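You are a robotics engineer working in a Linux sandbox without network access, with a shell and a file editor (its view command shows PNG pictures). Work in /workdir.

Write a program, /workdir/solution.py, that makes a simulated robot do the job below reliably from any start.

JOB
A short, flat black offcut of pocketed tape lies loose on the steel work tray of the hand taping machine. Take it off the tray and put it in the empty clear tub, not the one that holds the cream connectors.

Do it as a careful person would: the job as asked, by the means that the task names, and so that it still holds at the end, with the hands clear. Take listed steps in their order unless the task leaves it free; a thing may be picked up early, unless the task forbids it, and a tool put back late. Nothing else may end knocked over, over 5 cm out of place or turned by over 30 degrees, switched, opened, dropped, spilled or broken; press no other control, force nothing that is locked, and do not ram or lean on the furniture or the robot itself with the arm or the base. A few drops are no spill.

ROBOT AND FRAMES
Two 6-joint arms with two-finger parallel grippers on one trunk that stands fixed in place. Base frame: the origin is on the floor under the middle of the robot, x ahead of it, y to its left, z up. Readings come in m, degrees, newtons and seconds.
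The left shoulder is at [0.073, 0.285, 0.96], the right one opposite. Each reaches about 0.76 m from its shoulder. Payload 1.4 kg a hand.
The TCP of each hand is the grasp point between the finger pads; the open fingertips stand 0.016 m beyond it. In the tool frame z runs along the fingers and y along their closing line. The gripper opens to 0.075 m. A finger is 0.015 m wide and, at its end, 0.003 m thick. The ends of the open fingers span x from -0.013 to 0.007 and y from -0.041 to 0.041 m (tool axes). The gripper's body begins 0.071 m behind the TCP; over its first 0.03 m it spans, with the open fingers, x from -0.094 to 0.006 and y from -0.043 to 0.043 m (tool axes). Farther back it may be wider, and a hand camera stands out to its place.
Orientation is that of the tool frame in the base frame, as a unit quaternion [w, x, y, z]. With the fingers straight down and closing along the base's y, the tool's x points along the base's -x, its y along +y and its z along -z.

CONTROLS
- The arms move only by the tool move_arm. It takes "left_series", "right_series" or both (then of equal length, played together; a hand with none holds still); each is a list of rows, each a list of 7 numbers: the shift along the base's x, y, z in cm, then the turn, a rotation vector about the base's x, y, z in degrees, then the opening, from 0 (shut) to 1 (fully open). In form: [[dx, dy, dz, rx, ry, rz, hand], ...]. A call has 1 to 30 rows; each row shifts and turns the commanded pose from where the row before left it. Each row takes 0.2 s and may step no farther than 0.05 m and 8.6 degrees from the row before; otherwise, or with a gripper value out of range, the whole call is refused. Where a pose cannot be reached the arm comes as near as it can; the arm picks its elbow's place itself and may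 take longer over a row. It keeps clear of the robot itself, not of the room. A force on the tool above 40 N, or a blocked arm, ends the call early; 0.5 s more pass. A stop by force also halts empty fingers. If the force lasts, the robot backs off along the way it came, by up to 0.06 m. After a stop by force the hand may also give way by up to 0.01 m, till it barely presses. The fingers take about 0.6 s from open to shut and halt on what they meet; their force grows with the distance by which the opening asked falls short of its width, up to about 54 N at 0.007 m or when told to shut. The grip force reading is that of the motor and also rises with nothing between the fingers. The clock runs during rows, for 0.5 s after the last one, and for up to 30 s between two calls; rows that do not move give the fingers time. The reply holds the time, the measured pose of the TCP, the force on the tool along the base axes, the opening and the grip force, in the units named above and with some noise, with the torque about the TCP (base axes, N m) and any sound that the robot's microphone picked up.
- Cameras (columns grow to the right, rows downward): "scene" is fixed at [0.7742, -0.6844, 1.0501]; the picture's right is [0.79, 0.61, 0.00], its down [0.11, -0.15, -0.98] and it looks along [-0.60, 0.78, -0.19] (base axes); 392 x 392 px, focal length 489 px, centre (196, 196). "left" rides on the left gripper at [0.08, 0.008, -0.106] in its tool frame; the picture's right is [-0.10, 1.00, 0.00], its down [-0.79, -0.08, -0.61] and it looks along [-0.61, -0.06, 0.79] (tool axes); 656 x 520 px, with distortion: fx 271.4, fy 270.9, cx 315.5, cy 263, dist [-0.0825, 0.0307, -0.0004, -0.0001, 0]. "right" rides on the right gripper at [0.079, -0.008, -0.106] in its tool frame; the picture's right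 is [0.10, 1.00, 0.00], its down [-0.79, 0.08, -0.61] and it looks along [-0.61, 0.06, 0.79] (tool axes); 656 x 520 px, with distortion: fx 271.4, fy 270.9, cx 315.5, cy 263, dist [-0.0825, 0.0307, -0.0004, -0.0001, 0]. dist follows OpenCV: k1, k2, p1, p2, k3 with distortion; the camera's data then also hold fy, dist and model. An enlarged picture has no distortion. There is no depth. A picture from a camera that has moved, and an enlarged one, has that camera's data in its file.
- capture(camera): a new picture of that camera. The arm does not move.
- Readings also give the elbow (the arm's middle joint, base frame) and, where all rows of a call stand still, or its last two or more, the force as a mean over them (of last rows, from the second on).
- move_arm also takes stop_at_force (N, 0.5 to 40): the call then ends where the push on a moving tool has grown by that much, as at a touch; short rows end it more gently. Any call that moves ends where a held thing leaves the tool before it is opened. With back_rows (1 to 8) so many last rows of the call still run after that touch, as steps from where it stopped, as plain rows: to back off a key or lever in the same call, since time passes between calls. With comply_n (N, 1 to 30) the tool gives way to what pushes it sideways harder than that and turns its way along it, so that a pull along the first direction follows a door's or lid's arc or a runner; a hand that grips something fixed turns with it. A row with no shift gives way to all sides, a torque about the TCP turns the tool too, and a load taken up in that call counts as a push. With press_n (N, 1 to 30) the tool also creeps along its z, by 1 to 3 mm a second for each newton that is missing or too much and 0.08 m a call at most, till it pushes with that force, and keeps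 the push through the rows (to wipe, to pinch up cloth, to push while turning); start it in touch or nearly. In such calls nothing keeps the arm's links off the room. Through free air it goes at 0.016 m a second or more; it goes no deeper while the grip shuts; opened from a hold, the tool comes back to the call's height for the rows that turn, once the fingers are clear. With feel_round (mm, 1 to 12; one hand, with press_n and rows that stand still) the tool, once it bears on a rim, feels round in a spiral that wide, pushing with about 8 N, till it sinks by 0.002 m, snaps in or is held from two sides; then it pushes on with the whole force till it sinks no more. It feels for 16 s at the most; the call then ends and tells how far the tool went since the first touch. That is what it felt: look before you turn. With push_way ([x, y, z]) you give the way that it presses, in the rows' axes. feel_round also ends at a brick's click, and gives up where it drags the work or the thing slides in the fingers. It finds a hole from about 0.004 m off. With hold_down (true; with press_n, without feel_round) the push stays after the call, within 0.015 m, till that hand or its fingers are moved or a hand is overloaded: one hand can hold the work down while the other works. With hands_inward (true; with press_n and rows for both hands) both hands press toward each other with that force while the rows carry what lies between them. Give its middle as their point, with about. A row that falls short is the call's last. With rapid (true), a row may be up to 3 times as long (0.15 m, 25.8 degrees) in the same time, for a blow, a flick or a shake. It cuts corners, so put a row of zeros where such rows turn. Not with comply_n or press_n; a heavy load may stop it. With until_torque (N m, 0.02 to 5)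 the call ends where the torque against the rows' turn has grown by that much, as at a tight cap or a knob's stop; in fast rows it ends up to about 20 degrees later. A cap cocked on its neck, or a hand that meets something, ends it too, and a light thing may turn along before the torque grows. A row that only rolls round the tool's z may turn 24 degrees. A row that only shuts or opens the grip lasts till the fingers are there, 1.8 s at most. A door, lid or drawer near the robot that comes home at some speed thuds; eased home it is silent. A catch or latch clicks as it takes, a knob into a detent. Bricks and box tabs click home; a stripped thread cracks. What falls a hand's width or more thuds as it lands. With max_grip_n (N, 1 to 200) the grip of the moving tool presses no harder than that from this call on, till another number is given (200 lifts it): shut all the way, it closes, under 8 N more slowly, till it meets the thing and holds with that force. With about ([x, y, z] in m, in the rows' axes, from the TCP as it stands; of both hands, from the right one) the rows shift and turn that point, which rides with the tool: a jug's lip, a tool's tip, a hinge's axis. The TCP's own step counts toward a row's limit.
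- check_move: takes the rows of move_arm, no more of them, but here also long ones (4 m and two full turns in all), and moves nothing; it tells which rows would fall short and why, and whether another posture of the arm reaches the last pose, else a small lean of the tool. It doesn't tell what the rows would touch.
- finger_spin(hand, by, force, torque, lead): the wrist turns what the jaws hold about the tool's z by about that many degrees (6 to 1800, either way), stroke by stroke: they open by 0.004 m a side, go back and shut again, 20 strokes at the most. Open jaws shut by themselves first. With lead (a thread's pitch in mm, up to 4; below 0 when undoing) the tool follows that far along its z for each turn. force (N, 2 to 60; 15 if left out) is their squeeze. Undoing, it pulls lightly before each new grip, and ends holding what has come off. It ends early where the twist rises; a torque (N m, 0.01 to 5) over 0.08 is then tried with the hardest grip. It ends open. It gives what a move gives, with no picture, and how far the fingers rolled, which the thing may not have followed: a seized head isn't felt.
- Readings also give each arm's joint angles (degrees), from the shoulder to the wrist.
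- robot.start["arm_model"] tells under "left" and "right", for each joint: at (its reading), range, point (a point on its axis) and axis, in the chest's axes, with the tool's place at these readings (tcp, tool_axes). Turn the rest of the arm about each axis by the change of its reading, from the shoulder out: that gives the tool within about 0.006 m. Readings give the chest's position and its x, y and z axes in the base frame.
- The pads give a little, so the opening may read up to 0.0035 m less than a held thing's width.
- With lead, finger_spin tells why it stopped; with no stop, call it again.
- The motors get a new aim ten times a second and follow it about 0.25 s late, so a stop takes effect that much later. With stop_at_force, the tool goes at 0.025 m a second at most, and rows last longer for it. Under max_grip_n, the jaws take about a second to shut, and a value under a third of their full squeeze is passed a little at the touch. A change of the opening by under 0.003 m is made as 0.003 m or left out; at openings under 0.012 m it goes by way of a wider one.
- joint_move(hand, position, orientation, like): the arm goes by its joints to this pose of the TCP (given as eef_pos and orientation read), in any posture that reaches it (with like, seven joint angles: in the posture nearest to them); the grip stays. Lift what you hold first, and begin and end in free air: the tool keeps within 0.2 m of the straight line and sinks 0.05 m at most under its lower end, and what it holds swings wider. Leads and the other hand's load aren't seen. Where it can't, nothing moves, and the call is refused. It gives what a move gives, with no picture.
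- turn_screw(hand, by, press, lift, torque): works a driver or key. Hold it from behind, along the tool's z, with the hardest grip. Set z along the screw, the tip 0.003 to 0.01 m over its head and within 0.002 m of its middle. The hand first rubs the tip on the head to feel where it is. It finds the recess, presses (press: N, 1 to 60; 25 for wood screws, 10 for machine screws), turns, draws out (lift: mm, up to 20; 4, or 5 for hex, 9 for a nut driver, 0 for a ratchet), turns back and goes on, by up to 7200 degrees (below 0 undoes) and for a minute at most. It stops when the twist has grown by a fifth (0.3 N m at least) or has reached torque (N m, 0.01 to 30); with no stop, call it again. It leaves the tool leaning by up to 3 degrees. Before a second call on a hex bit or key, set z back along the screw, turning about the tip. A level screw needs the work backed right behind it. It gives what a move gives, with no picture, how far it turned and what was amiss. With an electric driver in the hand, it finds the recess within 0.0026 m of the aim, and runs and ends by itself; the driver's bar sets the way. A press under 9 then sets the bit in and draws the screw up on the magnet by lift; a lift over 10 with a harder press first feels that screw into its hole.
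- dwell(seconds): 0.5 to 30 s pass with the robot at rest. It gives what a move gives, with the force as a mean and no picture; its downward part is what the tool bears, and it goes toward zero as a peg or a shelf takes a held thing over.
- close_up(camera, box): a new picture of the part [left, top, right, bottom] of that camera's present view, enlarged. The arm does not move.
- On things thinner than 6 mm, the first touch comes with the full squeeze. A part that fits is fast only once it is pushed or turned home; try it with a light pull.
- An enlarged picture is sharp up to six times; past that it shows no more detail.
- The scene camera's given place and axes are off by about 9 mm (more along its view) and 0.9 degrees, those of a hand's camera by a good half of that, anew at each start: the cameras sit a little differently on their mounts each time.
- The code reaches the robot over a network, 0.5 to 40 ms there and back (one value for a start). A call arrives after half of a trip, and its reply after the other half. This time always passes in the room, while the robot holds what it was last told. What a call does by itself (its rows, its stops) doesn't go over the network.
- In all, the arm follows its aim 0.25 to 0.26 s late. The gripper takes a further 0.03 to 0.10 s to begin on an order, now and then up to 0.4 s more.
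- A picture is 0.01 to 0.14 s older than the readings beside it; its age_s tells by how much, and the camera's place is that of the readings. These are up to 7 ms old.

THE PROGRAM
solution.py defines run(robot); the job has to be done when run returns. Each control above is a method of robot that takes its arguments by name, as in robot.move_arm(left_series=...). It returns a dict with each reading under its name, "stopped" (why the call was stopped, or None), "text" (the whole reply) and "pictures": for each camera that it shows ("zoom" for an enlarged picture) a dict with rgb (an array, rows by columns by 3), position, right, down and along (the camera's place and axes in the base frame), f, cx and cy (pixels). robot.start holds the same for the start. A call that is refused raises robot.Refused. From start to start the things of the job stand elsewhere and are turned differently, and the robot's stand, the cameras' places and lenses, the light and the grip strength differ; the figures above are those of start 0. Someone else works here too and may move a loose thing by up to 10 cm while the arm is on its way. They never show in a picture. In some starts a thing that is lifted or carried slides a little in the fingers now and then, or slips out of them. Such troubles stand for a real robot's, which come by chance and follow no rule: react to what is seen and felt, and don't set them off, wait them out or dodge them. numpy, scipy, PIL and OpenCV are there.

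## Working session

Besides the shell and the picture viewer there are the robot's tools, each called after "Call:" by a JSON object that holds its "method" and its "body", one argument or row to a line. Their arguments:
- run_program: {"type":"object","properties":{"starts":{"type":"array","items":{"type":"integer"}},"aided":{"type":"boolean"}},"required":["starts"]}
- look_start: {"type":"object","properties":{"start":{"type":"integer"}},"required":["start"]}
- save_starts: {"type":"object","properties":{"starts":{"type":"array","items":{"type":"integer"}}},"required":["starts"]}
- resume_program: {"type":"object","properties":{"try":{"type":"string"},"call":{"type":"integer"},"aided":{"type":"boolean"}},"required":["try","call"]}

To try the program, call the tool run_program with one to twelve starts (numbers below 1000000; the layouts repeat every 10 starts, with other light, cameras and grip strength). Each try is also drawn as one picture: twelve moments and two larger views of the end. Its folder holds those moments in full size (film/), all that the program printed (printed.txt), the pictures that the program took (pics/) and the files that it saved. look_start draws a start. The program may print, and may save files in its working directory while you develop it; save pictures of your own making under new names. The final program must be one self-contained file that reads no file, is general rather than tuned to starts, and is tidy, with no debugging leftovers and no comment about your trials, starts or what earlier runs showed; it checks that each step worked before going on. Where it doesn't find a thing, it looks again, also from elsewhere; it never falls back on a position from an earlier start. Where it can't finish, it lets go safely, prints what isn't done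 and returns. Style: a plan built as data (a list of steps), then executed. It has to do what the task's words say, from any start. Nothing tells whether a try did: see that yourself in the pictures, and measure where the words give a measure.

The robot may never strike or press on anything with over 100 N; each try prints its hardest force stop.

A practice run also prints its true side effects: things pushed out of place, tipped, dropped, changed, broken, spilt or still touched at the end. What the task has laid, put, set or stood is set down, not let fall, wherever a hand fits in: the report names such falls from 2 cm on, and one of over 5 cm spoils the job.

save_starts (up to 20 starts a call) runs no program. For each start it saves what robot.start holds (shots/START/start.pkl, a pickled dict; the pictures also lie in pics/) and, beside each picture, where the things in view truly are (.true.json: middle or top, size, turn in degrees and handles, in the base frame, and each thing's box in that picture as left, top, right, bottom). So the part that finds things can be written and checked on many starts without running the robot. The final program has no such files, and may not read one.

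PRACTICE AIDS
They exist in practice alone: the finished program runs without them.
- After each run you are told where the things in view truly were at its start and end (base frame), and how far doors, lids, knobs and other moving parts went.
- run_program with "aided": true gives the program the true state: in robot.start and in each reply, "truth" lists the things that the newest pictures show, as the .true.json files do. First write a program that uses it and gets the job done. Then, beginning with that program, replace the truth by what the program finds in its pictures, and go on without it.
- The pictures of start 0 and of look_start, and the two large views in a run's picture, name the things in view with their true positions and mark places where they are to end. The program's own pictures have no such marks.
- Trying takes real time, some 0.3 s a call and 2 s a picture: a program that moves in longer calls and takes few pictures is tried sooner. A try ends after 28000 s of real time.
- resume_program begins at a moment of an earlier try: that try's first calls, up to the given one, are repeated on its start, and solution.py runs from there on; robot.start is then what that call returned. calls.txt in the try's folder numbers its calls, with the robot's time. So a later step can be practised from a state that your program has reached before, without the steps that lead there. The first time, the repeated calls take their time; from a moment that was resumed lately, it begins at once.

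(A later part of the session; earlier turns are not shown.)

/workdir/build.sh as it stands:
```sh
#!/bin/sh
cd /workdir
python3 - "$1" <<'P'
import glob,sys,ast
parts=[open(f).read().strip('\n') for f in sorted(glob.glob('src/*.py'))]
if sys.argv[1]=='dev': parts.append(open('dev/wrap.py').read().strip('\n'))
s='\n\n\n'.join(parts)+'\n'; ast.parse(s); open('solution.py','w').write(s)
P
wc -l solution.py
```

```bash
cd /workdir && cat src/c_arm.py src/d_plan.py
```

```text
# ---------------------------------------------------------------- the robot

class Arm:
    """Kinematics of one arm, for many postures at once."""

    def __init__(self, start, side):
        model = start["arm_model"][side]
        chest = frame(np.array(start["chest axes"]).T, start["chest position"])
        self.moving = np.ptp(model["range"], axis=1) > 0
        self.home = np.radians(model["at"])[self.moving]
        self.low, self.high = np.radians(model["range"])[self.moving].T
        self.low[2] = 28 * DEG    # a nearly straight elbow steers badly
        self.points = carry(chest, model["point"])[self.moving]
        self.axes = unit(np.array(model["axis"])[self.moving] @ chest[:3, :3].T)
        tool_axes = Rotation.from_matrix(np.array(model["tool_axes"]).T).as_matrix()
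        self.home_pose = chest @ frame(tool_axes, model["tcp"])
        self.twists = np.zeros((6, 4, 4))
        self.twists[:, :3, :3] = np.cross(np.eye(3), self.axes[:, None])
        self.twists[:, :3, 3] = np.cross(self.points, self.axes)

    def forward(self, angles):
        """The tool's poses, and how each joint shifts and turns them."""
        poses = np.tile(np.eye(4), (len(angles), 1, 1))
        axes, points = [], []
        for axis, point, twist, angle in zip(self.axes, self.points, self.twists, (angles - self.home).T):
            axes.append(poses[:, :3, :3] @ axis)
            points.append(poses[:, :3, :3] @ point + poses[:, :3, 3])
            angle = angle[:, None, None]
            poses = poses @ (np.eye(4) + np.sin(angle) * twist + (1 - np.cos(angle)) * (twist @ twist))
        poses = poses @ self.home_pose
        shifts = np.cross(axes, poses[:, :3, 3] - points)
        return poses, np.concatenate([shifts, axes], -1).transpose(1, 2, 0)

    def solve(self, poses):
        """Joint angles for the poses, and the least angle left to a limit (below 0: out of reach)."""
        angles = np.tile(self.home, (len(poses), 1))
        scale = np.array([1, 1, 1, 0.2, 0.2, 0.2])[:, None]
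        for _ in range(14):
            reached, effect = self.forward(angles)
            twist = turn_vector(poses[:, :3, :3] @ reached[:, :3, :3].transpose(0, 2, 1))
            miss = np.c_[(poses - reached)[:, :3, 3], twist][..., None] * scale
            effect = (effect * scale).transpose(0, 2, 1)
            step = np.linalg.solve(effect @ effect.transpose(0, 2, 1) + 2e-5 * np.eye(6), effect @ miss)[..., 0]
            angles += step * np.minimum(1, 0.6 / (np.abs(step).max(1, keepdims=True) + 1e-9))
            angles[:, :5] = np.clip(angles[:, :5], self.low[:5] - 0.1, self.high[:5] + 0.1)
        angles[:, 5] = (angles[:, 5] + np.pi) % (2 * np.pi) - np.pi
        slack = (np.minimum(angles - self.low, self.high - angles) * (1, 1, 0.45, 1, 1, 1)).min(1)
        return angles, np.where(np.abs(miss).max((1, 2)) < 0.001, slack, -1.0)


class Hand:
    """One arm with its gripper and camera. Its poses are the readings, set level by its pictures."""

    def __init__(self, robot, side):
        self.robot, self.side, self.arm = robot, side, Arm(robot.start, side)
        self.readings, self.asked_opening = robot.start, FULL_OPENING
        self.lag = np.zeros(6)       # how far each joint trails its command
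        self.strain = np.zeros(3)    # how far the command lies beyond what the tool bears on
        self.level, self.camera_shift, self.camera_score = np.eye(3), np.zeros(3), 0.5
        self.wide_picture = robot.start["pictures"][side]
        self.mount = inverse(self.pose) @ camera_pose(self.wide_picture)
        self.level = self.first_level = levelling_turn(self.view(self.wide_picture), 8 * DEG)

    @property
    def pose(self):
        w, x, y, z = self.readings[self.side + "_orientation"]
        return frame(self.level @ Rotation.from_quat([x, y, z, w]).as_matrix(),
                     self.readings[self.side + "_eef_pos"])

    @property
    def opening(self):
        return self.readings[self.side + "_width"]

    @property
    def upward_force(self):
        return self.readings[self.side + "_force"][2]

    @property
    def camera(self):
        """The camera's pose in the tool frame."""
        return shifted(self.mount, self.camera_shift)

    def skin(self, opening):
        return gripper_points(opening, self.camera[:3, 3])

    def solve(self, poses):
        poses = np.array(poses)
        poses[:, :3, :3] = self.level.T @ poses[:, :3, :3]
        return self.arm.solve(poses)

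    def view(self, picture):
        return View(picture, self.pose @ self.camera, self.pose, self.opening)

    def look(self, points=None):
        """A new picture: the whole view, or enlarged round the points."""
        if points is None:
            return self.view(self.robot.capture(camera=self.side)["pictures"][self.side])
        wide = self.view(self.wide_picture)
        size = np.array(wide.grey.shape[::-1])
        pixels = np.clip(wide.project(points), 0, size)
        half = size / 2 * np.clip((np.ptp(pixels, axis=0) / size).max(), 0.3, 0.8)
        middle = np.clip((pixels.min(0) + pixels.max(0)) / 2, half, size - half)
        box = [int(value) for value in np.r_[middle - half, middle + half]]
        return self.view(self.robot.close_up(camera=self.side, box=box)["pictures"]["zoom"])

    def locate_camera(self, view):
        """Correct the camera's place on the hand where the empty fingertips show clearly."""
        bare = copy.copy(view)
        bare.hidden = np.zeros_like(view.hidden)
        fit = fit_edges(bare, finger_edges(view.opening), view.tool, 0.004, 0.1 * DEG,
                        (0.006, 0.004, 0.002, 0.001, 0.0006))
        if view.opening > 0.03 and fit.seen > 0.8 and fit.score > self.camera_score:
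            self.camera_score = fit.score
            self.camera_shift = self.camera_shift - (inverse(view.tool) @ fit.pose)[:3, 3]
            view.place(self.pose @ self.camera)

    def level_by(self, standing):
        """Correct the hand's tilt by the measured pose of a thing that stands upright; give that pose anew."""
        in_tool = inverse(self.pose) @ standing
        self.level = turn(np.cross(standing[:3, 2], (0, 0, 1))) @ self.level
        return self.pose @ in_tool

    def send(self, rows, **options):
        rows = [[*map(float, row), self.asked_opening / FULL_OPENING] for row in rows]
        for first in range(0, len(rows), 30):
            self.readings = self.robot.move_arm(**{self.side + "_series": rows[first:first + 30]}, **options)
            if self.readings["stopped"]:
                self.lag, self.strain = np.zeros(6), np.zeros(3)
                raise Setback(f"the {self.side} arm was stopped: {self.readings['stopped']}")

    def follow(self, path, stride):
        """Go through the path's poses, by stride in each row at most, leading each joint by its lag."""
        poses = [self.pose]
        for end in path:
            start, (distance, angle) = poses[-1], apart(poses[-1], end)
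            count = int(max(distance, 0.25 * angle) / stride) + 1
            poses += [between(start, end, row / count) for row in range(1, count + 1)]
        angles = self.solve(poses)[0]
        rows = []
        for a, b, change, effect in zip(poses, poses[1:], np.diff(angles, axis=0), self.arm.forward(angles)[1]):
            lag = np.clip(self.lag + JOINT_LAG * change / (0.1 * DEG), -JOINT_LAG, JOINT_LAG)
            step = np.r_[(b - a)[:3, 3], self.level.T @ turn_vector(b[:3, :3] @ a[:3, :3].T)]
            rows.append((step + effect @ (lag - self.lag)) * np.repeat([100, 1 / DEG], 3))
            self.lag = lag
        self.send(rows + [np.zeros(6)] * 2)
        self.lag = np.clip(self.lag + angles[-1] - self.solve([self.pose])[0][0], -JOINT_LAG, JOINT_LAG)
        self.strain = (self.strain + (poses[-1] - self.pose)[:3, 3]) * (self.upward_force > TOUCH_FORCE)

    def reach(self, goal, tolerance, stride=0.008, tries=3):
        """Go straight to the goal and correct what is left; going down, feel for things in the way."""
        legs = int(max(self.pose[2, 3] - goal[2, 3], 0) / 0.04)
        for leg in range(legs + tries):
            downward = goal[2, 3] < self.pose[2, 3]
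            self.follow([between(self.pose, goal, 1 / max(legs + 1 - leg, 1))], stride)
            if downward and self.upward_force > BLOCKING_FORCE:
                self.send([np.r_[-100 * self.strain / 4, 0, 0, 0]] * 4)
                self.strain = np.zeros(3)
                raise Setback("something is in the way below the hand")
            distance, angle = apart(self.pose, goal)
            if max(distance, 0.1 * angle) < tolerance:
                break

    def set_opening(self, opening):
        self.asked_opening = opening
        self.send(np.zeros((3, 6)), max_grip_n=GRIP_FORCE)

    def joint_path(self, goal):
        """The poses that the tool passes when the joints go evenly to the goal."""
        angles, slack = self.solve([self.pose, goal])
        if slack[1] < 0:
            raise Setback(f"the {self.side} arm cannot reach where it has to go")
        count = int(np.ptp(angles, axis=0).max() / (5 * DEG)) + 4
        poses = self.arm.forward(np.linspace(*angles, count))[0]
        return np.array([turned(pose, self.level) for pose in poses])


# ---------------------------------------------------------------- planning

class Room:
    """What stands round the tray."""

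    def __init__(self, button):
        self.button, self.tub, self.connector_tub = button, None, None
        self.failed_placings = []

    @property
    def tray(self):
        """The middle of the tray's top."""
        return frame(position=self.button + np.r_[TRAY.mean(0)[:2], TRAY[1, 2]])

    def hide_walls(self, view):
        """Leave out of a picture what a wall of the tray hides from a camera beyond it."""
        back, side = self.button + MACHINE_PARTS[:2]
        x, y, _ = view.camera[:3, 3]
        for wall, beyond in ((back, x > back[0, 0]), (side, y < side[1, 1])):
            if beyond:
                view.hide(box_points(*wall, 1.0), 0.003)

    def screens(self, camera, point):
        """Whether a wall of the tray stands between a camera and a point."""
        sight = np.linspace(camera[:3, 3], point, 40) - self.button
        return any(box_distance(sight, wall.mean(0), np.ptp(wall, axis=0) / 2).min() < 0.006
                   for wall in MACHINE_PARTS[:2])

    def clearance(self, poses, points):
        """For each pose, how near the points that ride with it come to the machine or a tub."""
        tubs = [(self.tub, EMPTY_TUB), (self.connector_tub, CONNECTOR_TUB)]
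        nearest = []
        for pose in poses:
            placed = carry(pose, points)
            gaps = [box_distance(placed - self.button, part.mean(0), np.ptp(part, axis=0) / 2)
                    for part in MACHINE_PARTS]
            for tub, shape in tubs:
                if tub is not None:
                    local = carry(inverse(tub), placed)
                    gaps.append(np.hypot(wall_distance(shape, local), np.maximum(local[:, 2] - shape.height, 0)))
            nearest.append(np.min(gaps))
        return np.array(nearest)


def wall_distance(shape, points):
    """How far points in a tub's frame lie outside its wall, measured level."""
    share = np.clip(points[:, 2:] / shape.height, 0, 1)
    half = shape.foot + share * (shape.rim - shape.foot) - TUB_WALL / 2
    return box_distance(points[:, :2], 0, half - FOOT_ROUNDING) - FOOT_ROUNDING


def tape_in_tub(corner, roll, stage, slope=SLOPE):
    """The offcut's pose in the tub's frame, with its +x end toward the corner."""
    rotation = yaw_pitch_roll(np.arctan2(corner[1] * np.sin(SLANT), corner[0] * np.cos(SLANT)), slope, roll)
    corners = TAPE_CORNERS @ rotation.T
    level = corner * (EMPTY_TUB.foot - TUB_WALL - stage.gap - (corners[:, :2] * corner).max(0))
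    return frame(rotation, np.r_[level, TUB_FLOOR + stage.height - corners[:, 2].min()])


def hold_at(end, offset, pitch):
    """The tool's pose in the offcut's frame, with the fingertips level with its underside."""
    tips = frame(yaw_pitch_roll(0, pitch) @ TOOL_DOWN, (offset, 0, 0.005 * abs(np.sin(pitch)) - TAPE_HALF[2]))
    return frame(turn([0, 0, end])) @ tips @ frame(position=-TIP)


def ease(hand, room, poses, points):
    """How much room the joints, and the points that ride with the tool, have: 1 is plenty, 0 is none."""
    return min(1, hand.solve(poses)[1].min() / JOINT_ROOM, room.clearance(poses, points).min() / HAND_ROOM)


def best_placing(hand, room, hold, needed):
    """For a hold on the offcut, the best (score, corner of the tub, roll) over needed, or None."""
    choices = list(itertools.product(TUB_CORNERS, np.array(sorted(range(-32, 33, 4), key=abs)) * DEG))
    ways = np.array([[room.tub @ tape_in_tub(corner, roll, stage) @ hold for stage in (ABOVE, INSIDE, SEATED)]
                     for corner, roll in choices])
    joints = hand.solve(ways[:, ::2].reshape(-1, 4, 4))[1].reshape(len(choices), -1).min(1) / JOINT_ROOM
    skin, best = hand.skin(RELEASE_OPENING), None
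    for (corner, roll), way, free in zip(choices, ways, np.minimum(joints, 1)):
        camera_over_rim = (inverse(room.tub) @ way[1] @ hand.camera)[2, 3] - EMPTY_TUB.height
        failures = sum(np.all(corner == c) and abs(roll - r) < 6 * DEG for c, r in room.failed_placings)
        cost = 0.4 * abs(roll) + 8 * max(0.07 - camera_over_rim, 0) + 0.2 * failures
        if free - cost > needed:
            cost += 0.15 * room.screens(way[1] @ hand.camera, room.tub[:3, 3])
            score = min(free, room.clearance(way[1:], skin).min() / HAND_ROOM) - cost
            if score > needed:
                needed, best = score, (score, corner, roll)
    return best


def best_hold(hand, room, tape):
    """The hold with which the offcut is best taken from where it lies and laid in the tub."""
    offsets, pitches = (0.01, 0, -0.01, -0.02, -0.03, -0.04), np.array([-8, 0, 6, 11, 16, 21, 26]) * DEG
    holds = sorted((0.3 * abs(pitch - 6 * DEG) + 3 * abs(offset), offset, pitch)
                   for offset, pitch in itertools.product(offsets, pitches))
    skin, best, needed = hand.skin(PICK_OPENING), None, -0.3
    for cost, offset, pitch in holds:
        grasps = {end: tape @ hold_at(end, offset, pitch) for end in (0, np.pi)}
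        taking, end = max((ease(hand, room, [grasp, shifted(grasp, (0, 0, HOVER))], skin), end)
                          for end, grasp in grasps.items())
        taking = min(1.3 * taking, 1)
        if taking > max(0.1, needed + cost):
            placing = best_placing(hand, room, hold_at(0, offset, pitch), needed + cost)
            if placing:
                best, needed = (end, offset, pitch), min(taking, placing[0]) - cost
    if best is None:
        raise Setback("no hold on the offcut leaves the hand enough room")
    return hold_at(*best)


def best_drag(hand, room, tape):
    """For an offcut that lies hemmed in: the shut fingers' pose on its back, and the shift that frees it."""
    def room_after(shift):
        moved = shifted(tape, shift)
        on_tray = np.all(np.abs(moved - room.tray)[:3, 3] < (*(TRAY_HALF - 0.02), 0.018))
        gripping = room.clearance([moved @ hold_at(end, 0, 0) for end in (0, np.pi)], hand.skin(PICK_OPENING))
        return on_tray * min(gripping.max(), 2 * room.clearance([moved], TAPE_POINTS)[0])

    shift = max((turn([0, 0, angle]) @ (DRAG_LENGTH, 0, 0) for angle in np.arange(0, 360, 15) * DEG), key=room_after)
    skin, rated = hand.skin(0), []
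    for end, offset, roll in itertools.product((0, np.pi), (0, -0.015, 0.015), np.arange(-24, 25, 8) * DEG):
        press = frame(yaw_pitch_roll(end, 0, roll) @ TOOL_DOWN, (offset, 0, TAPE_HALF[2])) @ frame(position=-TIP)
        way = [shifted(tape @ press, step) for step in ((0, 0, HOVER), 0, shift)]
        rated.append((ease(hand, room, way, skin) - 0.5 * abs(roll) - 10 * abs(offset), press))
    score, press = max(rated, key=lambda pair: pair[0])
    if score < -0.1 or room_after(shift) < room_after(0) + 0.003:
        raise Setback("the offcut cannot be drawn to a freer place")
    return press, shift
```

```bash
cd /workdir && cat src/e_steps.py
```

```text
# ---------------------------------------------------------------- the steps

class Job:
    """What the steps know and hand on to each other."""

    def __init__(self, robot):
        self.hand, self.spare_hand = Hand(robot, "right"), Hand(robot, "left")
        self.room = None
        self.tape = None        # the offcut's pose where it lies
        self.hold = None        # the tool's pose in the offcut's frame
        self.grasp = None       # the tool's pose where it took the offcut
        self.placing = None     # the corner of the tub and the roll to go in with
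        self.tries = 0          # how often it was brought over the tub in this hold
        self.seatings = 0       # how often it was slid into a corner
        self.tub_confirmed = self.held = self.over_floor = self.done = False

    @property
    def carried(self):
        """The offcut's pose while it is held."""
        return self.hand.pose @ inverse(self.hold)

    @property
    def points(self):
        """Points on the gripper and on what it holds, in the tool frame."""
        skin = self.hand.skin(max(self.hand.opening, self.hand.asked_opening))
        return np.vstack([skin, carry(inverse(self.hold), TAPE_POINTS)]) if self.held else skin

    def pose_at(self, stage):
        return self.room.tub @ tape_in_tub(*self.placing, stage) @ self.hold


def travel(job, goal):
    """Take the working hand to the goal along an arch that keeps clear of everything."""
    hand, points = job.hand, job.points
    path = hand.joint_path(goal)
    arch = np.sqrt(np.abs(np.sin(np.linspace(0, np.pi, len(path)))))
    best, most = path, -np.inf
    for bump in sorted(itertools.product((0, -0.025), (0, 0.025), (0, 0.02, 0.04, 0.07)), key=np.linalg.norm):
        way = np.array([shifted(pose, share * np.array(bump)) for pose, share in zip(path, arch)])
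        free = min(job.room.clearance(way[1:-1], points).min() / 0.022,
                   hand.solve(way[1:-1])[1].min() / (4 * DEG), 1)
        if free > most + 0.1:
            best, most = way, free
        if most > 0.9:
            break
    hand.follow(best[1:], 0.025)


def rise(job, height):
    """Take the working hand up till it and its load are that high over the tray."""
    hand = job.hand
    lift = job.room.tray[2, 3] + height - carry(hand.pose, job.points)[:, 2].min()
    if lift > 0.005:
        ways = [shifted(hand.pose, (-back * lift, 0, lift)) for back in (0, 0.15, 0.3, 0.5)]
        slack = np.minimum(hand.solve(ways)[1], 4 * DEG)
        hand.reach(ways[slack.argmax()], 0.008, stride=0.012)


def lookout(hand, position, yaw):
    """A pose with the fingers down, leaning away from the shoulder as far as the reach needs."""
    outward = unit((position - hand.arm.points[0]) * (1, 1, 0))
    upright = frame(turn([0, 0, np.pi + yaw]) @ TOOL_DOWN, position)
    poses = [turned(upright, turn(np.cross(outward, (0, 0, lean * DEG)))) for lean in range(0, 45, 3)]
    return poses[np.minimum(hand.solve(poses)[1], 8 * DEG).argmax()]


def tub_outline(tub, shape, margin):
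    return carry(tub, box_points([*(-shape.rim - margin), 0], [*(shape.rim + margin), shape.height], 1.0))


def tape_outline(tape, margin):
    return carry(tape, box_points(-TAPE_HALF - margin, TAPE_HALF + margin, 1.0))


def settled(tape):
    """The offcut's pose without the slight tilts that come from measuring."""
    yaw, pitch, roll = Rotation.from_matrix(tape[:3, :3]).as_euler("ZYX")
    return frame(yaw_pitch_roll(yaw, pitch * (abs(pitch) > 5 * DEG), roll * (abs(roll) > 10 * DEG)), tape[:3, 3])


def upright(tub):
    """A tub's pose without the tilt that comes from measuring; the middle of its rim stays."""
    up = np.array([0, 0, EMPTY_TUB.height])
    return frame(turn([0, 0, np.arctan2(tub[1, 0], tub[0, 0])]), carry(tub, up) - up)


def end_heights(tub, tape):
    """How high the middles of the offcut's two ends lie over the tub's foot, the lower one first."""
    return np.sort(carry(inverse(tub) @ tape, np.outer((-1, 1), TAPE_HALF * (1, 0, 0)))[:, 2])


def search_tub(job, view, tape, search):
    """The best fit of the tub, up to search from its known place, in a picture that also shows the offcut."""
    view.hide(tape_outline(tape, 0), 0.001)
    job.room.hide_walls(view)
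    return find_tub(view, EMPTY_TUB, job.room.tub, (search, search), np.arange(-9, 10, 3) * DEG)


def convincing(job, tub):
    """Whether a fit of the tub can be trusted; at the known place less evidence will do."""
    distance, angle = apart(tub.pose, job.room.tub)
    return tub.seen > 0.3 and tub.score > (0.33 if distance < 0.012 and angle < 4 * DEG else 0.4)


def lies_in(job, tape):
    """Whether the offcut is inside the tub; after the last seating one end may rest on the rim."""
    allowance = 0.015 * (job.seatings >= MOST_SEATINGS)
    outside = wall_distance(EMPTY_TUB, carry(inverse(job.room.tub) @ tape, TAPE_CORNERS)).max()
    low, high = end_heights(job.room.tub, tape)
    return outside < 0.008 + allowance and low < 0.03 and high < EMPTY_TUB.height + allowance


def seen_in_tub(job):
    """Look whether the offcut rests in the tub, toward any of its corners."""
    room = job.room
    view = job.hand.look(tub_outline(room.tub, EMPTY_TUB, 0.02))
    room.hide_walls(view)
    rests = [room.tub @ tape_in_tub(corner, 0, RESTING) for corner in TUB_CORNERS]
    fits = [fit for fit in (find_tape(view, rest, (0.11, 0.05), advantage=0.1) for rest in rests) if fit]
    if not fits:
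        return False
    tape = likeliest(fits, room.tub).pose
    tub = search_tub(job, view, tape, 0.015)
    if not convincing(job, tub):
        return False
    room.tub = upright(tub.pose)
    # A picture tells distance least well: what seems to lie under the floor is nearer to the camera.
    sunk = max(TUB_FLOOR + TAPE_HALF[2] - end_heights(room.tub, tape)[0], 0)
    return lies_in(job, shifted(tape, sunk * unit((view.camera - tape)[:3, 3])))


def find_machine(job):
    """Place the machine by its green button."""
    hands = (job.hand, job.spare_hand)
    views = [hand.view(hand.wide_picture) for hand in hands]
    for shift in ((0, 0, 0), (-0.04, -0.04, 0.02), (0.10, 0, 0)):
        if any(shift):
            job.hand.reach(shifted(job.hand.pose, shift), 0.02, stride=0.025)
            views = [hand.look() for hand in hands]
        for view in views:
            button = find_button(view)
            if button is not None:
                job.room = Room(button)
                return
    raise Setback("the taping machine was not found")


def park_spare_hand(job):
    hand = job.spare_hand
    hand.follow(hand.joint_path(lookout(hand, np.array(PARKING), 0))[1:], 0.03)
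    if np.linalg.norm(hand.pose[:3, 3] - PARKING) > 0.05:
        raise Setback("the left hand is still in the way")


def find_tubs(job, wide, close):
    """Look for the tub with the connectors and for the empty one, as far as they are not known."""
    room, yaws = job.room, np.arange(0, 180, 4) * DEG
    cream = cream_spots(wide, shifted(room.tray, (0, 0, 0.015)), TRAY_HALF - 0.02)
    if room.connector_tub is None and len(cream) > 30:
        middle = frame(position=np.r_[np.median(cream, axis=0)[:2], room.tray[2, 3]])
        room.connector_tub = upright(find_tub(wide, CONNECTOR_TUB, middle, (0.03, 0.04), yaws).pose)

    def masked(view):
        if job.tape is not None:
            view.hide(tape_outline(job.tape, 0), 0.002)
        if room.connector_tub is not None:
            view.hide(tub_outline(room.connector_tub, CONNECTOR_TUB, 0), 0.001)
        return view

    if room.tub is None:
        rough = upright(find_tub(masked(close), EMPTY_TUB, room.tray, TRAY_HALF - 0.04, yaws).pose)
        tub = fit_tub(masked(job.hand.look(tub_outline(rough, EMPTY_TUB, 0.015))), EMPTY_TUB, rough)
        on_tray = abs(tub.pose[2, 3] - room.tray[2, 3]) < 0.015
        empty = np.sum(wall_distance(EMPTY_TUB, carry(inverse(tub.pose), cream)) < 0) < 10
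        if tub.score > 0.42 and tub.seen > 0.5 and on_tray and empty:
            room.tub = upright(tub.pose)


def survey(job):
    """Find the offcut and the tubs, from one place after another till they are seen."""
    hand, room, last_tub = job.hand, job.room, job.room.tub
    job.tape, hand.asked_opening, hand.level = None, FULL_OPENING, hand.first_level
    for number, (place, yaw) in enumerate(LOOKOUTS):
        travel(job, lookout(hand, room.button + place, yaw * DEG))
        if number == 0:
            room.tub, room.connector_tub, room.failed_placings = None, None, []
        wide = hand.look()
        hand.locate_camera(wide)
        room.button = fit_machine(wide, room.button)
        ahead = frame(position=np.r_[room.tray[0, 3], hand.pose[1, 3], room.tray[2, 3]])
        close = hand.look(plane_grid(ahead, (TRAY_HALF[0] + 0.02, 0.16), 0.02).reshape(-1, 3))
        for view in (close, wide):
            if job.tape is None:
                fit = find_tape(view, shifted(room.tray, (0, 0, 0.02)), TRAY_HALF + 0.03)
                job.tape = fit and settled(fit.pose)
        find_tubs(job, wide, close)
        if job.tape is not None and room.tub is not None:
            job.tub_confirmed = last_tub is not None and apart(last_tub, room.tub)[0] < 0.015
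            job.done = apart(job.tape, room.tub)[0] < 0.06 and seen_in_tub(job)
            return
    raise Setback("the offcut was not found" if job.tape is None else "the empty tub was not found")


def see_tape_again(job):
    """Measure the lying offcut afresh from close by."""
    view = job.hand.look(np.vstack([tape_outline(job.tape, 0.015), carry(job.hand.pose, fingertips(job.hand))]))
    job.hand.locate_camera(view)
    fit = find_tape(view, job.tape, (0.11, 0.05))
    if fit is None:
        raise Setback("the offcut is no longer where it was")
    tape = like(settled(fit.pose), job.tape)
    distance, angle = apart(tape, job.tape)
    if distance > 0.03 or angle > 15 * DEG:
        raise Setback("the offcut has moved")
    job.tape = tape


def fingertips(hand):
    side = hand.opening / 2 + 0.015
    return box_points((-0.03, -side, -0.005), (0.012, side, 0.018), 1.0)


def choose_hold(job):
    job.hold = best_hold(job.hand, job.room, job.tape)
    job.hand.asked_opening = PICK_OPENING


def approach(job):
    """Go to hover over the offcut; unless two surveys agree on the tub, see that it has stayed."""
    travel(job, shifted(job.tape @ job.hold, (0, 0, HOVER)))
    if not job.tub_confirmed:
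        tub = search_tub(job, job.hand.look(), job.tape, 0.11)
        if convincing(job, tub) and apart(tub.pose, job.room.tub)[0] > 0.025:
            raise Setback("the tub has moved")


def line_up(job):
    """Bring the fingers just over their place at the offcut, steering by the hand's camera."""
    hand = job.hand
    for height in (0.035, 0.02, 0.014, 0.012):
        see_tape_again(job)
        miss = carry(inverse(job.tape), carry(hand.pose, TIP)) - carry(job.hold, TIP)
        if abs(miss[0]) < 0.005 and abs(miss[1]) < 0.003 and miss[2] < 0.026:
            return
        hand.reach(shifted(job.tape @ job.hold, (0, 0, height)), 0.003)
    if abs(miss[1]) > 0.006:
        raise Setback("the fingers did not come over the offcut")


def check_grip(job):
    if not 0.016 < job.hand.opening < 0.029:
        raise Setback("the offcut is not between the fingers")


def grip(job):
    """Set the fingertips lightly on the tray on both sides of the offcut, and shut them."""
    hand = job.hand
    grasp = job.tape @ job.hold
    hand.follow([shifted(grasp, (0, 0, -0.006))], 0.004)
    if hand.pose[2, 3] > grasp[2, 3] - 0.001:
        hand.follow([shifted(grasp, (0, 0, -0.003))], 0.004)
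    job.grasp, job.held, job.tries = hand.pose, True, 0
    job.tape = like(job.tape, grasp)
    job.hold = inverse(job.tape) @ grasp
    hand.set_opening(0)
    check_grip(job)


def see_hold(job, view):
    """Measure how the offcut sits in the fingers; its pockets look alike, so the last measure counts much."""
    check_grip(job)
    job.room.hide_walls(view)
    fit = find_tape(view, job.carried, (0.11, 0.03), advantage=0.1)
    if fit is None or apart(fit.pose, job.carried)[0] > 0.035:
        if job.room.screens(view.camera, carry(job.carried, TAPE_HALF * (1, 0, 0))):
            return
        raise Setback("the offcut is not seen in the fingers")
    tape = like(fit.pose, job.carried)
    across = view.tool[:3, 1] * np.sign(view.tool[:3, 1] @ tape[:3, 1])
    normal = unit(np.cross(tape[:3, 0], across))
    tape[:3, 1:3] = np.c_[np.cross(normal, tape[:3, 0]), normal]
    job.hold = inverse(tape) @ view.tool


def lift(job):
    rise(job, EMPTY_TUB.height + 0.015)
    see_hold(job, job.hand.look(tape_outline(job.carried, 0.015)))


def choose_placing(job):
    best = best_placing(job.hand, job.room, job.hold, -0.3)
    if best is None:
        raise Setback("the offcut cannot go into the tub the way it is held")
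    job.placing = best[1:]


def sighting_poses(job):
    """Poses near the offcut's way in from which the hand's camera sees the tub well, the best first."""
    hand, room, points = job.hand, job.room, job.points
    lines = rectangle_edges((0, 0, 0), EMPTY_TUB.rim, 0, 1, piece=0.02)
    marks = carry(room.tub, [[edge.start + (0, 0, z) for edge in lines] for z in (0, EMPTY_TUB.height)])
    rated = []
    for slope, back, up in itertools.product((SLOPE, 0), (-0.03, 0, 0.03, 0.06, 0.09), (0, 0.03)):
        tape = room.tub @ tape_in_tub(*job.placing, ABOVE, slope)
        tape = shifted(tape, back * unit(tape[:3, 0] * (1, 1, 0)) + (0, 0, up))
        pose = tape @ job.hold
        view = View(hand.wide_picture, pose @ hand.camera, pose, hand.opening)
        view.hide(carry(tape, TAPE_CORNERS), 0.001)
        room.hide_walls(view)
        steepness = unit(view.camera[:3, 3] - marks[1].mean(0))[2]
        sight = view.sample(marks)[1].mean() * min(steepness / 0.6, 1) ** 0.5
        free = min(ease(hand, room, [pose], points) - 0.8, 0)
        rated.append((sight + 2 * free + 0.15 * slope - 0.5 * (abs(back) + up), pose))
    rated.sort(key=lambda pair: -pair[0])
    return [pose for score, pose in rated if score > rated[0][0] - 0.35]


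def look_into_tub(job):
    """A picture of the tub and the held offcut; the hold is measured in it."""
    view = job.hand.look(np.vstack([tape_outline(job.carried, 0.01), tub_outline(job.room.tub, EMPTY_TUB, 0.02)]))
    see_hold(job, view)
    return view


def sight_tub(job):
    """Carry the offcut to the tub, and measure the two in one picture."""
    room = job.room
    check_grip(job)
    job.tries += 1
    if job.tries > 4:
        raise Setback("the offcut does not go into the tub in this hold")
    misses = 0
    for _ in range(4):
        choose_placing(job)
        poses = sighting_poses(job)
        travel(job, poses[3 * misses % len(poses)])
        tub = search_tub(job, look_into_tub(job), job.carried, 0.11)
        if not convincing(job, tub):
            misses += 1
            continue
        expected, room.tub = room.tub, job.hand.level_by(tub.pose)
        distance, angle = apart(room.tub, expected)
        if distance < 0.025 and angle < 8 * DEG:
            if job.tries == 1:    # so small a shift of the untouched tub is the arm's error, and the walls share it
                room.button = room.button + room.tub[:3, 3] - (*expected[:2, 3], room.tray[2, 3])
            return
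    raise Setback("the tub was not seen twice in the same place")


def lower(job):
    """Take the low end down inside the tub; where the tub shows from there, measure it once more."""
    hand, room = job.hand, job.room
    travel(job, job.pose_at(ABOVE))
    if np.linalg.norm((hand.pose - job.pose_at(ABOVE))[:2, 3]) > 0.005:
        hand.reach(job.pose_at(ABOVE), 0.005, tries=2)
    hand.reach(job.pose_at(INSIDE), 0.008, stride=0.006, tries=2)
    tub = search_tub(job, look_into_tub(job), job.carried, 0.004)
    if convincing(job, tub):
        room.tub = between(room.tub, upright(tub.pose), 0.5)
    elif tub.seen > 0.45 and tub.score < 0.3:
        raise Setback("the tub is no longer where it was")
    if end_heights(room.tub, job.carried)[0] > EMPTY_TUB.height + 0.003:
        raise Setback("the offcut's low end did not go into the tub")
    job.over_floor = True


def seat(job):
    """Slide the low end down into the corner till the other end is under the rim."""
    job.seatings += 1
    for stage in SEATING:
        job.hand.reach(job.pose_at(stage), 0.003, stride=0.005, tries=1)
    look_into_tub(job)
    low, high = end_heights(job.room.tub, job.carried)
    if low > 0.025 or (high > EMPTY_TUB.height - 0.001 and job.seatings < MOST_SEATINGS):
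        raise Setback("the offcut did not go under the rim")


def release(job):
    """Open just enough to free the offcut, and draw the fingers out of the tub."""
    job.tape = job.room.tub @ tape_in_tub(job.placing[0], 0, RESTING)
    job.hand.set_opening(RELEASE_OPENING)
    job.held = job.over_floor = False
    rise(job, EMPTY_TUB.height + 0.04)


def check(job):
    """See that the offcut lies in the tub, and take the hand well away."""
    if not seen_in_tub(job):
        raise Setback("the offcut is not seen wholly in the tub")
    place, yaw = LOOKOUTS[0]
    travel(job, lookout(job.hand, job.room.button + place, yaw * DEG))
    job.done = True


def draw_clear(job):
    """Slide a hemmed-in offcut along the tray under the shut fingertips, to where it can be gripped."""
    hand = job.hand
    job.hold, shift = best_drag(hand, job.room, job.tape)
    hand.set_opening(0)
    try:
        approach(job)
        line_up(job)
        hand.follow([job.tape @ job.hold], 0.004)
        rows = [np.zeros(6)] * 6 + [np.r_[100 * shift, 0, 0, 0] / 10] * 10 + [np.zeros(6)] * 2
        hand.send(rows, press_n=DRAG_FORCE, push_way=[0, 0, -1])
    finally:
        let_go(job)


def back_out(job):
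    """Take the hand up out of the tub, keeping its hold, to try another way in."""
    job.room.failed_placings.append(job.placing)
    rise(job, EMPTY_TUB.height + 0.015)
    job.over_floor = False


def let_go(job):
    """Set down whatever is held, and take the hand up clear of the tray."""
    hand = job.hand
    if job.held and hand.opening > 0.003 and not job.over_floor:
        with contextlib.suppress(Setback, hand.robot.Refused):
            rise(job, EMPTY_TUB.height + 0.015)
            travel(job, shifted(job.grasp, (0, 0, HOVER)))
            hand.reach(job.grasp, 0.003)
    if job.held:
        job.held = job.over_floor = False
        hand.set_opening(RELEASE_OPENING)
    if job.room is not None:
        rise(job, EMPTY_TUB.height + 0.04)


# Each step checks its own outcome. After a setback its recovery runs, and the plan goes on from back_to.
Step = namedtuple("Step", "name action recovery back_to")
PLAN = [
    Step("find the machine", find_machine, let_go, "find the machine"),
    Step("park the left hand", park_spare_hand, let_go, "park the left hand"),
    Step("survey the tray", survey, let_go, "survey the tray"),
    Step("choose a hold", choose_hold, draw_clear, "survey the tray"),
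    Step("approach the offcut", approach, let_go, "survey the tray"),
    Step("line up over the offcut", line_up, let_go, "survey the tray"),
    Step("grip the offcut", grip, let_go, "survey the tray"),
    Step("lift the offcut", lift, let_go, "survey the tray"),
    Step("carry it to the empty tub", sight_tub, let_go, "survey the tray"),
    Step("lower one end into the tub", lower, back_out, "carry it to the empty tub"),
    Step("seat it under the rim", seat, back_out, "carry it to the empty tub"),
    Step("release it", release, let_go, "survey the tray"),
    Step("check that it lies in the tub", check, let_go, "survey the tray"),
]


def run(robot):
    job, names = Job(robot), [step.name for step in PLAN]
    index = setbacks = 0
    while not job.done and setbacks < MOST_SETBACKS:
        step = PLAN[index]
        try:
            step.action(job)
            index += 1
        except (Setback, robot.Refused) as trouble:
            print(f"Setback in '{step.name}': {trouble}")
            index, setbacks = names.index(step.back_to), setbacks + 1
            recovery = step.recovery if setbacks < MOST_SETBACKS else let_go
            with contextlib.suppress(Setback, robot.Refused):
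                recovery(job)
    print("Done: the offcut lies in the empty tub." if job.done else
          "Not done: the offcut is not seen to lie in the empty tub.")
```

```bash
cd /workdir && cp -r src src_v5 && sed -i 's/^EARLY=0/EARLY=1/' dev/wrap.py && ./build.sh dev && cat dev/v.sh
```

```text
1447 solution.py
#!/bin/sh
# compact log: v.sh RUN [from-pattern] [n]
sed -n "/${2:-==}/,\$p" $(ls runs/$1/log.txt runs/$1/printed.txt 2>/dev/null | head -1) | grep -vE 'find_tub|^ +pic|^ *$' | sed -E "s/array\(//g; s/np\.(float64|True_|False_)/\1/g; s/ \([0-9.]+s\)//; s/true tilt/tt/; s/[']//g; s/  +/ /g; s/\[ /[/g; s/\]\)/]/g; s/ w [0-9.]+ [0-9.]+//" | cut -c1-170 | head -${3:-60}
```

Call:
{"method": "run_program", "body": {
  "starts": [52,53,57],
  "aided": true
}}

```text
start 52: the program ran to its end; ended at 170 s after 100 calls; force stops 0; side effects: none; picture: runs/022_start52/film.png
truly, at the start (base frame, m): tape sample middle [0.445, -0.024, 0.739], turned -64.0 degrees; near hand taper reject tub middle [0.58, 0.024, 0.766], turned 101.0 degrees; bent-pin connector middle [0.468, 0.189, 0.747], turned -83.0 degrees; near hand taper feed button middle [0.248, -0.04, 0.718], slid to -0.0 (shut 0.0, open 0.004); bent-pin connector middle [0.468, 0.227, 0.747], turned -84.0 degrees; connector middle [0.463, 0.268, 0.747], turned -84.0 degrees; bent-pin connector middle [0.519, 0.192, 0.747], turned -95.0 degrees; connector feed tub middle [0.49, 0.249, 0.758], turned -86.0 degrees; bent-pin connector middle [0.516, 0.231, 0.747], turned -91.0 degrees; connector middle [0.461, 0.307, 0.747], turned -77.0 degrees; connector middle [0.512, 0.272, 0.747], turned -86.0 degrees; connector middle [0.511, 0.31, 0.747], turned -77.0 degrees
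truly, at the end (base frame, m): tape sample middle [0.597, 0.016, 0.773], turned -56.0 degrees; near hand taper reject tub middle [0.58, 0.024, 0.766], turned 101.0 degrees; near hand taper feed button middle [0.248, -0.04, 0.718], slid to -0.0 (shut 0.0, open 0.004); bent-pin connector middle [0.468, 0.189, 0.747], turned -83.0 degrees; bent-pin connector middle [0.519, 0.192, 0.747], turned -95.0 degrees; bent-pin connector middle [0.468, 0.227, 0.747], turned -84.0 degrees; bent-pin connector middle [0.516, 0.231, 0.747], turned -91.0 degrees; connector middle [0.463, 0.268, 0.747], turned -84.0 degrees; connector feed tub middle [0.49, 0.249, 0.758], turned -86.0 degrees; connector middle [0.461, 0.307, 0.747], turned -77.0 degrees; connector middle [0.512, 0.272, 0.747], turned -86.0 degrees; connector middle [0.511, 0.31, 0.747], turned -77.0 degrees
truly, parts that move: near hand taper feed button slides from 0 (shut) to 4 (open) mm: -0 at the start, -0 to -0 on the way, -0 at the end
SETBACKS ['the offcut has moved', 'the offcut is not seen wholly in the tub', 'no hold on the offcut leaves the hand enough room', 'no hold on the offcut leaves the hand enough room', 'no hold on the offcut leaves the hand enough room', 'no hold on the offcut leaves the hand enough room', 'no hold on the offcut leaves the hand enough room', 'no hold on the offcut leaves the hand enough room', 'no hold on the offcut leaves the hand enough room', 'no hold on the offcut leaves the hand enough room', 'no hold on the offcut leaves the hand enough room', 'no hold on the offcut leaves the hand enough room', 'no hold on the offcut leaves the hand enough room', 'no hold on the offcut leaves the hand enough room'] False

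start 53: the program ran to its end; ended at 125 s after 74 calls; force stops 0; side effects: none; picture: runs/022_start53/film.png
truly, at the start (base frame, m): tape sample middle [0.432, -0.013, 0.739], turned 59.0 degrees; near hand taper reject tub middle [0.575, -0.046, 0.766], turned -93.0 degrees; bent-pin connector middle [0.468, 0.119, 0.747], turned -83.0 degrees; bent-pin connector middle [0.468, 0.157, 0.747], turned -84.0 degrees; near hand taper feed button middle [0.248, -0.04, 0.718], slid to -0.0 (shut 0.0, open 0.004); connector middle [0.463, 0.198, 0.747], turned -84.0 degrees; connector feed tub middle [0.49, 0.179, 0.758], turned -86.0 degrees; connector middle [0.461, 0.237, 0.747], turned -77.0 degrees; bent-pin connector middle [0.519, 0.122, 0.747], turned -95.0 degrees; bent-pin connector middle [0.516, 0.161, 0.747], turned -91.0 degrees; connector middle [0.512, 0.202, 0.747], turned -86.0 degrees; connector middle [0.511, 0.24, 0.747], turned -77.0 degrees
truly, at the end (base frame, m): tape sample middle [0.574, -0.051, 0.762], turned 57.0 degrees; near hand taper reject tub middle [0.573, -0.052, 0.766], turned -93.0 degrees; bent-pin connector middle [0.468, 0.119, 0.747], turned -83.0 degrees; bent-pin connector middle [0.519, 0.122, 0.747], turned -95.0 degrees; bent-pin connector middle [0.468, 0.157, 0.747], turned -84.0 degrees; bent-pin connector middle [0.516, 0.161, 0.747], turned -91.0 degrees; connector feed tub middle [0.49, 0.179, 0.758], turned -86.0 degrees; near hand taper feed button middle [0.248, -0.04, 0.718], slid to -0.0 (shut 0.0, open 0.004); connector middle [0.463, 0.198, 0.747], turned -84.0 degrees; connector middle [0.512, 0.202, 0.747], turned -86.0 degrees; connector middle [0.461, 0.237, 0.747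], turned -77.0 degrees; connector middle [0.511, 0.24, 0.747], turned -77.0 degrees
truly, parts that move: near hand taper feed button slides from 0 (shut) to 4 (open) mm: -0 at the start, -0 to -0 on the way, -0 at the end
SETBACKS ['the offcut is no longer where it was', 'the offcut is not seen wholly in the tub'] True

start 57: the program ran to its end; ended at 117 s after 67 calls; force stops 0; side effects: none; picture: runs/022_start57/film.png
truly, at the start (base frame, m): tape sample middle [0.381, -0.021, 0.739], turned -62.0 degrees; near hand taper reject tub middle [0.525, -0.048, 0.766], turned -93.0 degrees; bent-pin connector middle [0.418, 0.117, 0.747], turned -83.0 degrees; bent-pin connector middle [0.418, 0.155, 0.747], turned -84.0 degrees; connector middle [0.413, 0.196, 0.747], turned -84.0 degrees; connector feed tub middle [0.44, 0.177, 0.758], turned -86.0 degrees; near hand taper feed button middle [0.198, -0.09, 0.718], slid to -0.0 (shut 0.0, open 0.004); bent-pin connector middle [0.469, 0.12, 0.747], turned -95.0 degrees; connector middle [0.411, 0.235, 0.747], turned -77.0 degrees; bent-pin connector middle [0.466, 0.159, 0.747], turned -91.0 degrees; connector middle [0.462, 0.2, 0.747], turned -86.0 degrees; connector middle [0.461, 0.238, 0.747], turned -77.0 degrees
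truly, at the end (base frame, m): tape sample middle [0.535, -0.054, 0.762], turned 117.0 degrees; near hand taper reject tub middle [0.536, -0.055, 0.766], turned -92.0 degrees; bent-pin connector middle [0.418, 0.117, 0.747], turned -83.0 degrees; bent-pin connector middle [0.469, 0.12, 0.747], turned -95.0 degrees; near hand taper feed button middle [0.198, -0.09, 0.718], slid to -0.0 (shut 0.0, open 0.004); bent-pin connector middle [0.418, 0.155, 0.747], turned -84.0 degrees; connector middle [0.411, 0.235, 0.747], turned -77.0 degrees; connector middle [0.413, 0.196, 0.747], turned -84.0 degrees; bent-pin connector middle [0.466, 0.159, 0.747], turned -91.0 degrees; connector feed tub middle [0.44, 0.177, 0.758], turned -86.0 degrees; connector middle [0.461, 0.238, 0.747], turned -77.0 degrees; connector middle [0.462, 0.2, 0.747], turned -86.0 degrees; near hand taper sealing head middle [0.28, 0.58, 0.774], slid to -0.0 (shut 0.0, open 0.011)
truly, parts that move: near hand taper feed button slides from 0 (shut) to 4 (open) mm: -0 at the start, -0 to -0 on the way, -0 at the end; near hand taper sealing head slides from 0 (shut) to 11 (open) mm: -0 at the start, -0 to -0 on the way, -0 at the end; near hand taper power switch turns from -25 (shut) to 25 (open) degrees: 25 at the start, 25 to 25 on the way, 25 at the end; near hand taper heat dial turns from 0 (shut) to 210 (open) degrees: 140 at the start, 140 to 140 on the way, 140 at the end
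SETBACKS ['the offcut is not seen wholly in the tub'] True
```

```bash
cd /workdir && dev/v.sh 022_start52 '== release' 40; python3 - <<'P'
import pickle
L=pickle.load(open('/workdir/runs/022_start52/log.pkl','rb'))
for i,l in enumerate(L): print(i,l['tag'],l['box'],end=' | ')
P
```

```text
== release it
 mv r 3 t=67.2 cmd [0. 0. 0.] [0. 0. 0.] pos [611.9 -6.4 817.3] F [-6.2, -3.7, 1.1] 
 mv r 7 t=69.1 cmd [1.6 0.9 62.4] [0.4 -0.7 0. ] pos [615.7 -7.6 864. ] F [1.2, 1.1, -1.3] 
== check that it lies in the tub
 find_tape (err[4.2 8. 11.1 -1.8 21.5 -0.9] tt 22, 0.66 0.71)
 find_tape None
 find_tape (err[-10.9 16.6 23.2 15.5 17.1 3.8] tt 22, 0.38 0.75)
 find_tape (err[-5.5 21. 7.5 -0.8 19.9 10.4] tt 22, 0.62 0.66)
 lies_in (False_, low wall -10.9 z 3.8 | high wall 7.7 z 62.6..68.5 | ypr [22.6 21.5 -0.9]
 seen_in_tub False
Setback in check that it lies in the tub: the offcut is not seen wholly in the tub
== survey the tray
 mv r 13 t=74.2 cmd [-179.7 -19. 94.6] [-11.4 28.5 49.4] pos [439.7 -29.4 965. ] F [6.6, 3.6, 2.1] 
 find_tape (err[1.1 11.6 4. -0.6 -21.3 -0.3] tt 22, 0.54 0.86)
 find_tape (err[1.4 11.4 3.7 -0.7 -21.3 0.2] tt 22, 0.53 1.00)
 find_tape (err[-0.1 10.6 3.9 -0.8 -21.6 17.4] tt 22, 0.50 1.00)
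 find_tape (err[1.7 11.5 3.3 -0.5 -21.1 2.8] tt 22, 0.53 1.00)
 find_tape (err[2.9 12.3 3.4 -0. -20.7 -13.4] tt 22, 0.50 1.00)
 lies_in (False_, low wall -10.2 z 6.3 | high wall 6.8 z 64.4..70.0 | ypr [-157.3 -21.3 0.2]
 seen_in_tub False
== choose a hold
Setback in choose a hold: no hold on the offcut leaves the hand enough room
== survey the tray
 mv r 5 t=82.6 cmd [1.8 -0.3 -9.3] [-0.1 -0.9 0.3] pos [440.9 -28.7 954.9] F [5.7, 4.6, 2.0] 
 find_tape (err[1.5 10.7 3.8 -0.8 -21.5 0.1] tt 22, 0.53 0.86)
 find_tape (err[1.8 10.7 3.4 -0.7 21.4 -0.2] tt 22, 0.52 1.00)
 find_tape (err[0.5 9.8 3.5 -0.9 -21.8 17.2] tt 22, 0.49 1.00)
 find_tape (err[-6.4 23.1 -2.4 -0.8 -21.6 0.6] tt 22, 0.47 1.00)
 find_tape (err[3.3 11.6 3.3 -0.1 20.9 13.5] tt 22, 0.49 1.00)
 lies_in (False_, low wall -10.3 z 6.1 | high wall 6.8 z 64.5..70.2 | ypr [22.7 21.4 -0.2]
 seen_in_tub False
== choose a hold
Setback in choose a hold: no hold on the offcut leaves the hand enough room
== survey the tray
 mv r 5 t=91.1 cmd [1.3 -1.9 0.2] [0.6 0. -0.1] pos [441.3 -29.5 955.3] F [5.5, 3.6, 1.0] 
 find_tape (err[2.6 9.3 3.8 -1. -21.5 0.2] tt 22, 0.53 0.86)
 find_tape (err[2.6 9.2 3.6 -1. -21.4 0.4] tt 22, 0.52 1.00)
 find_tape (err[1.3 8.4 3.6 -1.3 -21.8 17.3] tt 22, 0.49 1.00)
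 find_tape (err[-5.6 21.7 -2.3 -1.2 -21.6 0.7] tt 22, 0.47 1.00)
 find_tape (err[4.2 10.1 3.3 -0.3 20.8 13. ] tt 22, 0.49 1.00)
0 survey the tray None | 1 survey the tray [120, 3, 467, 278] | 2 survey the tray [253, 154, 450, 310] | 3 approach the offcut None | 4 line up over the offcut [125, 0, 526, 317] | 5 line up over the offcut [144, 0, 543, 316] | 6 survey the tray None | 7 survey the tray [118, 6, 453, 271] | 8 survey the tray [241, 147, 438, 303] | 9 line up over the offcut [130, 0, 529, 316] | 10 line up over the offcut [148, 0, 547, 316] | 11 line up over the offcut [158, 0, 561, 319] | 12 lift the offcut [163, 0, 593, 341] | 13 carry it to the empty tub [87, 0, 500, 327] | 14 lower one end into the tub [77, 0, 542, 368] | 15 check that it lies in the tub [25, 0, 550, 416] | 16 survey the tray None | 17 survey the tray [132, 24, 456, 281] | 18 survey the tray [245, 157, 442, 313] | 19 survey the tray [244, 156, 441, 312] | 20 survey the tray None | 21 survey the tray [127, 19, 462, 284] | 22 survey the tray [245, 159, 442, 315] | 23 survey the tray [244, 158, 441, 314] | 24 survey the tray None | 25 survey the tray [126, 18, 461, 283] | 26 survey the tray [243, 159, 440, 315] | 27 survey the tray [243, 158, 440, 314] | 28 survey the tray None | 29 survey the tray [125, 17, 461, 283] | 30 survey the tray [245, 159, 441, 315] | 31 survey the tray [244, 158, 441, 314] | 32 survey the tray None | 33 survey the tray [122, 14, 462, 283] | 34 survey the tray [245, 157, 442, 313] | 35 survey the tray [245, 156, 441, 312] | 36 survey the tray None | 37 survey the tray [123, 10, 459, 276] | 38 survey the tray [243, 152, 440, 308] | 39 survey the tray [243, 151, 440, 307] | 40 survey the tray None | 41 survey the tray [125, 16, 462, 283] | 42 survey the tray [246, 159, 443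, 315] | 43 survey the tray [246, 158, 442, 314] | 44 survey the tray None | 45 survey the tray [125, 14, 462, 282] | 46 survey the tray [245, 158, 442, 314] | 47 survey the tray [245, 157, 442, 313] | 48 survey the tray None | 49 survey the tray [125, 18, 463, 286] | 50 survey the tray [247, 161, 443, 317] | 51 survey the tray [246, 160, 443, 316] | 52 survey the tray None | 53 survey the tray [124, 13, 461, 280] | 54 survey the tray [244, 156, 441, 312] | 55 survey the tray [243, 155, 440, 311] | 56 survey the tray None | 57 survey the tray [125, 20, 462, 287] | 58 survey the tray [246, 161, 442, 317] | 59 survey the tray [245, 160, 442, 316] | 60 survey the tray None | 61 survey the tray [125, 19, 462, 285] | 62 survey the tray [245, 160, 442, 316] | 63 survey the tray [245, 159, 442, 315] | 
```

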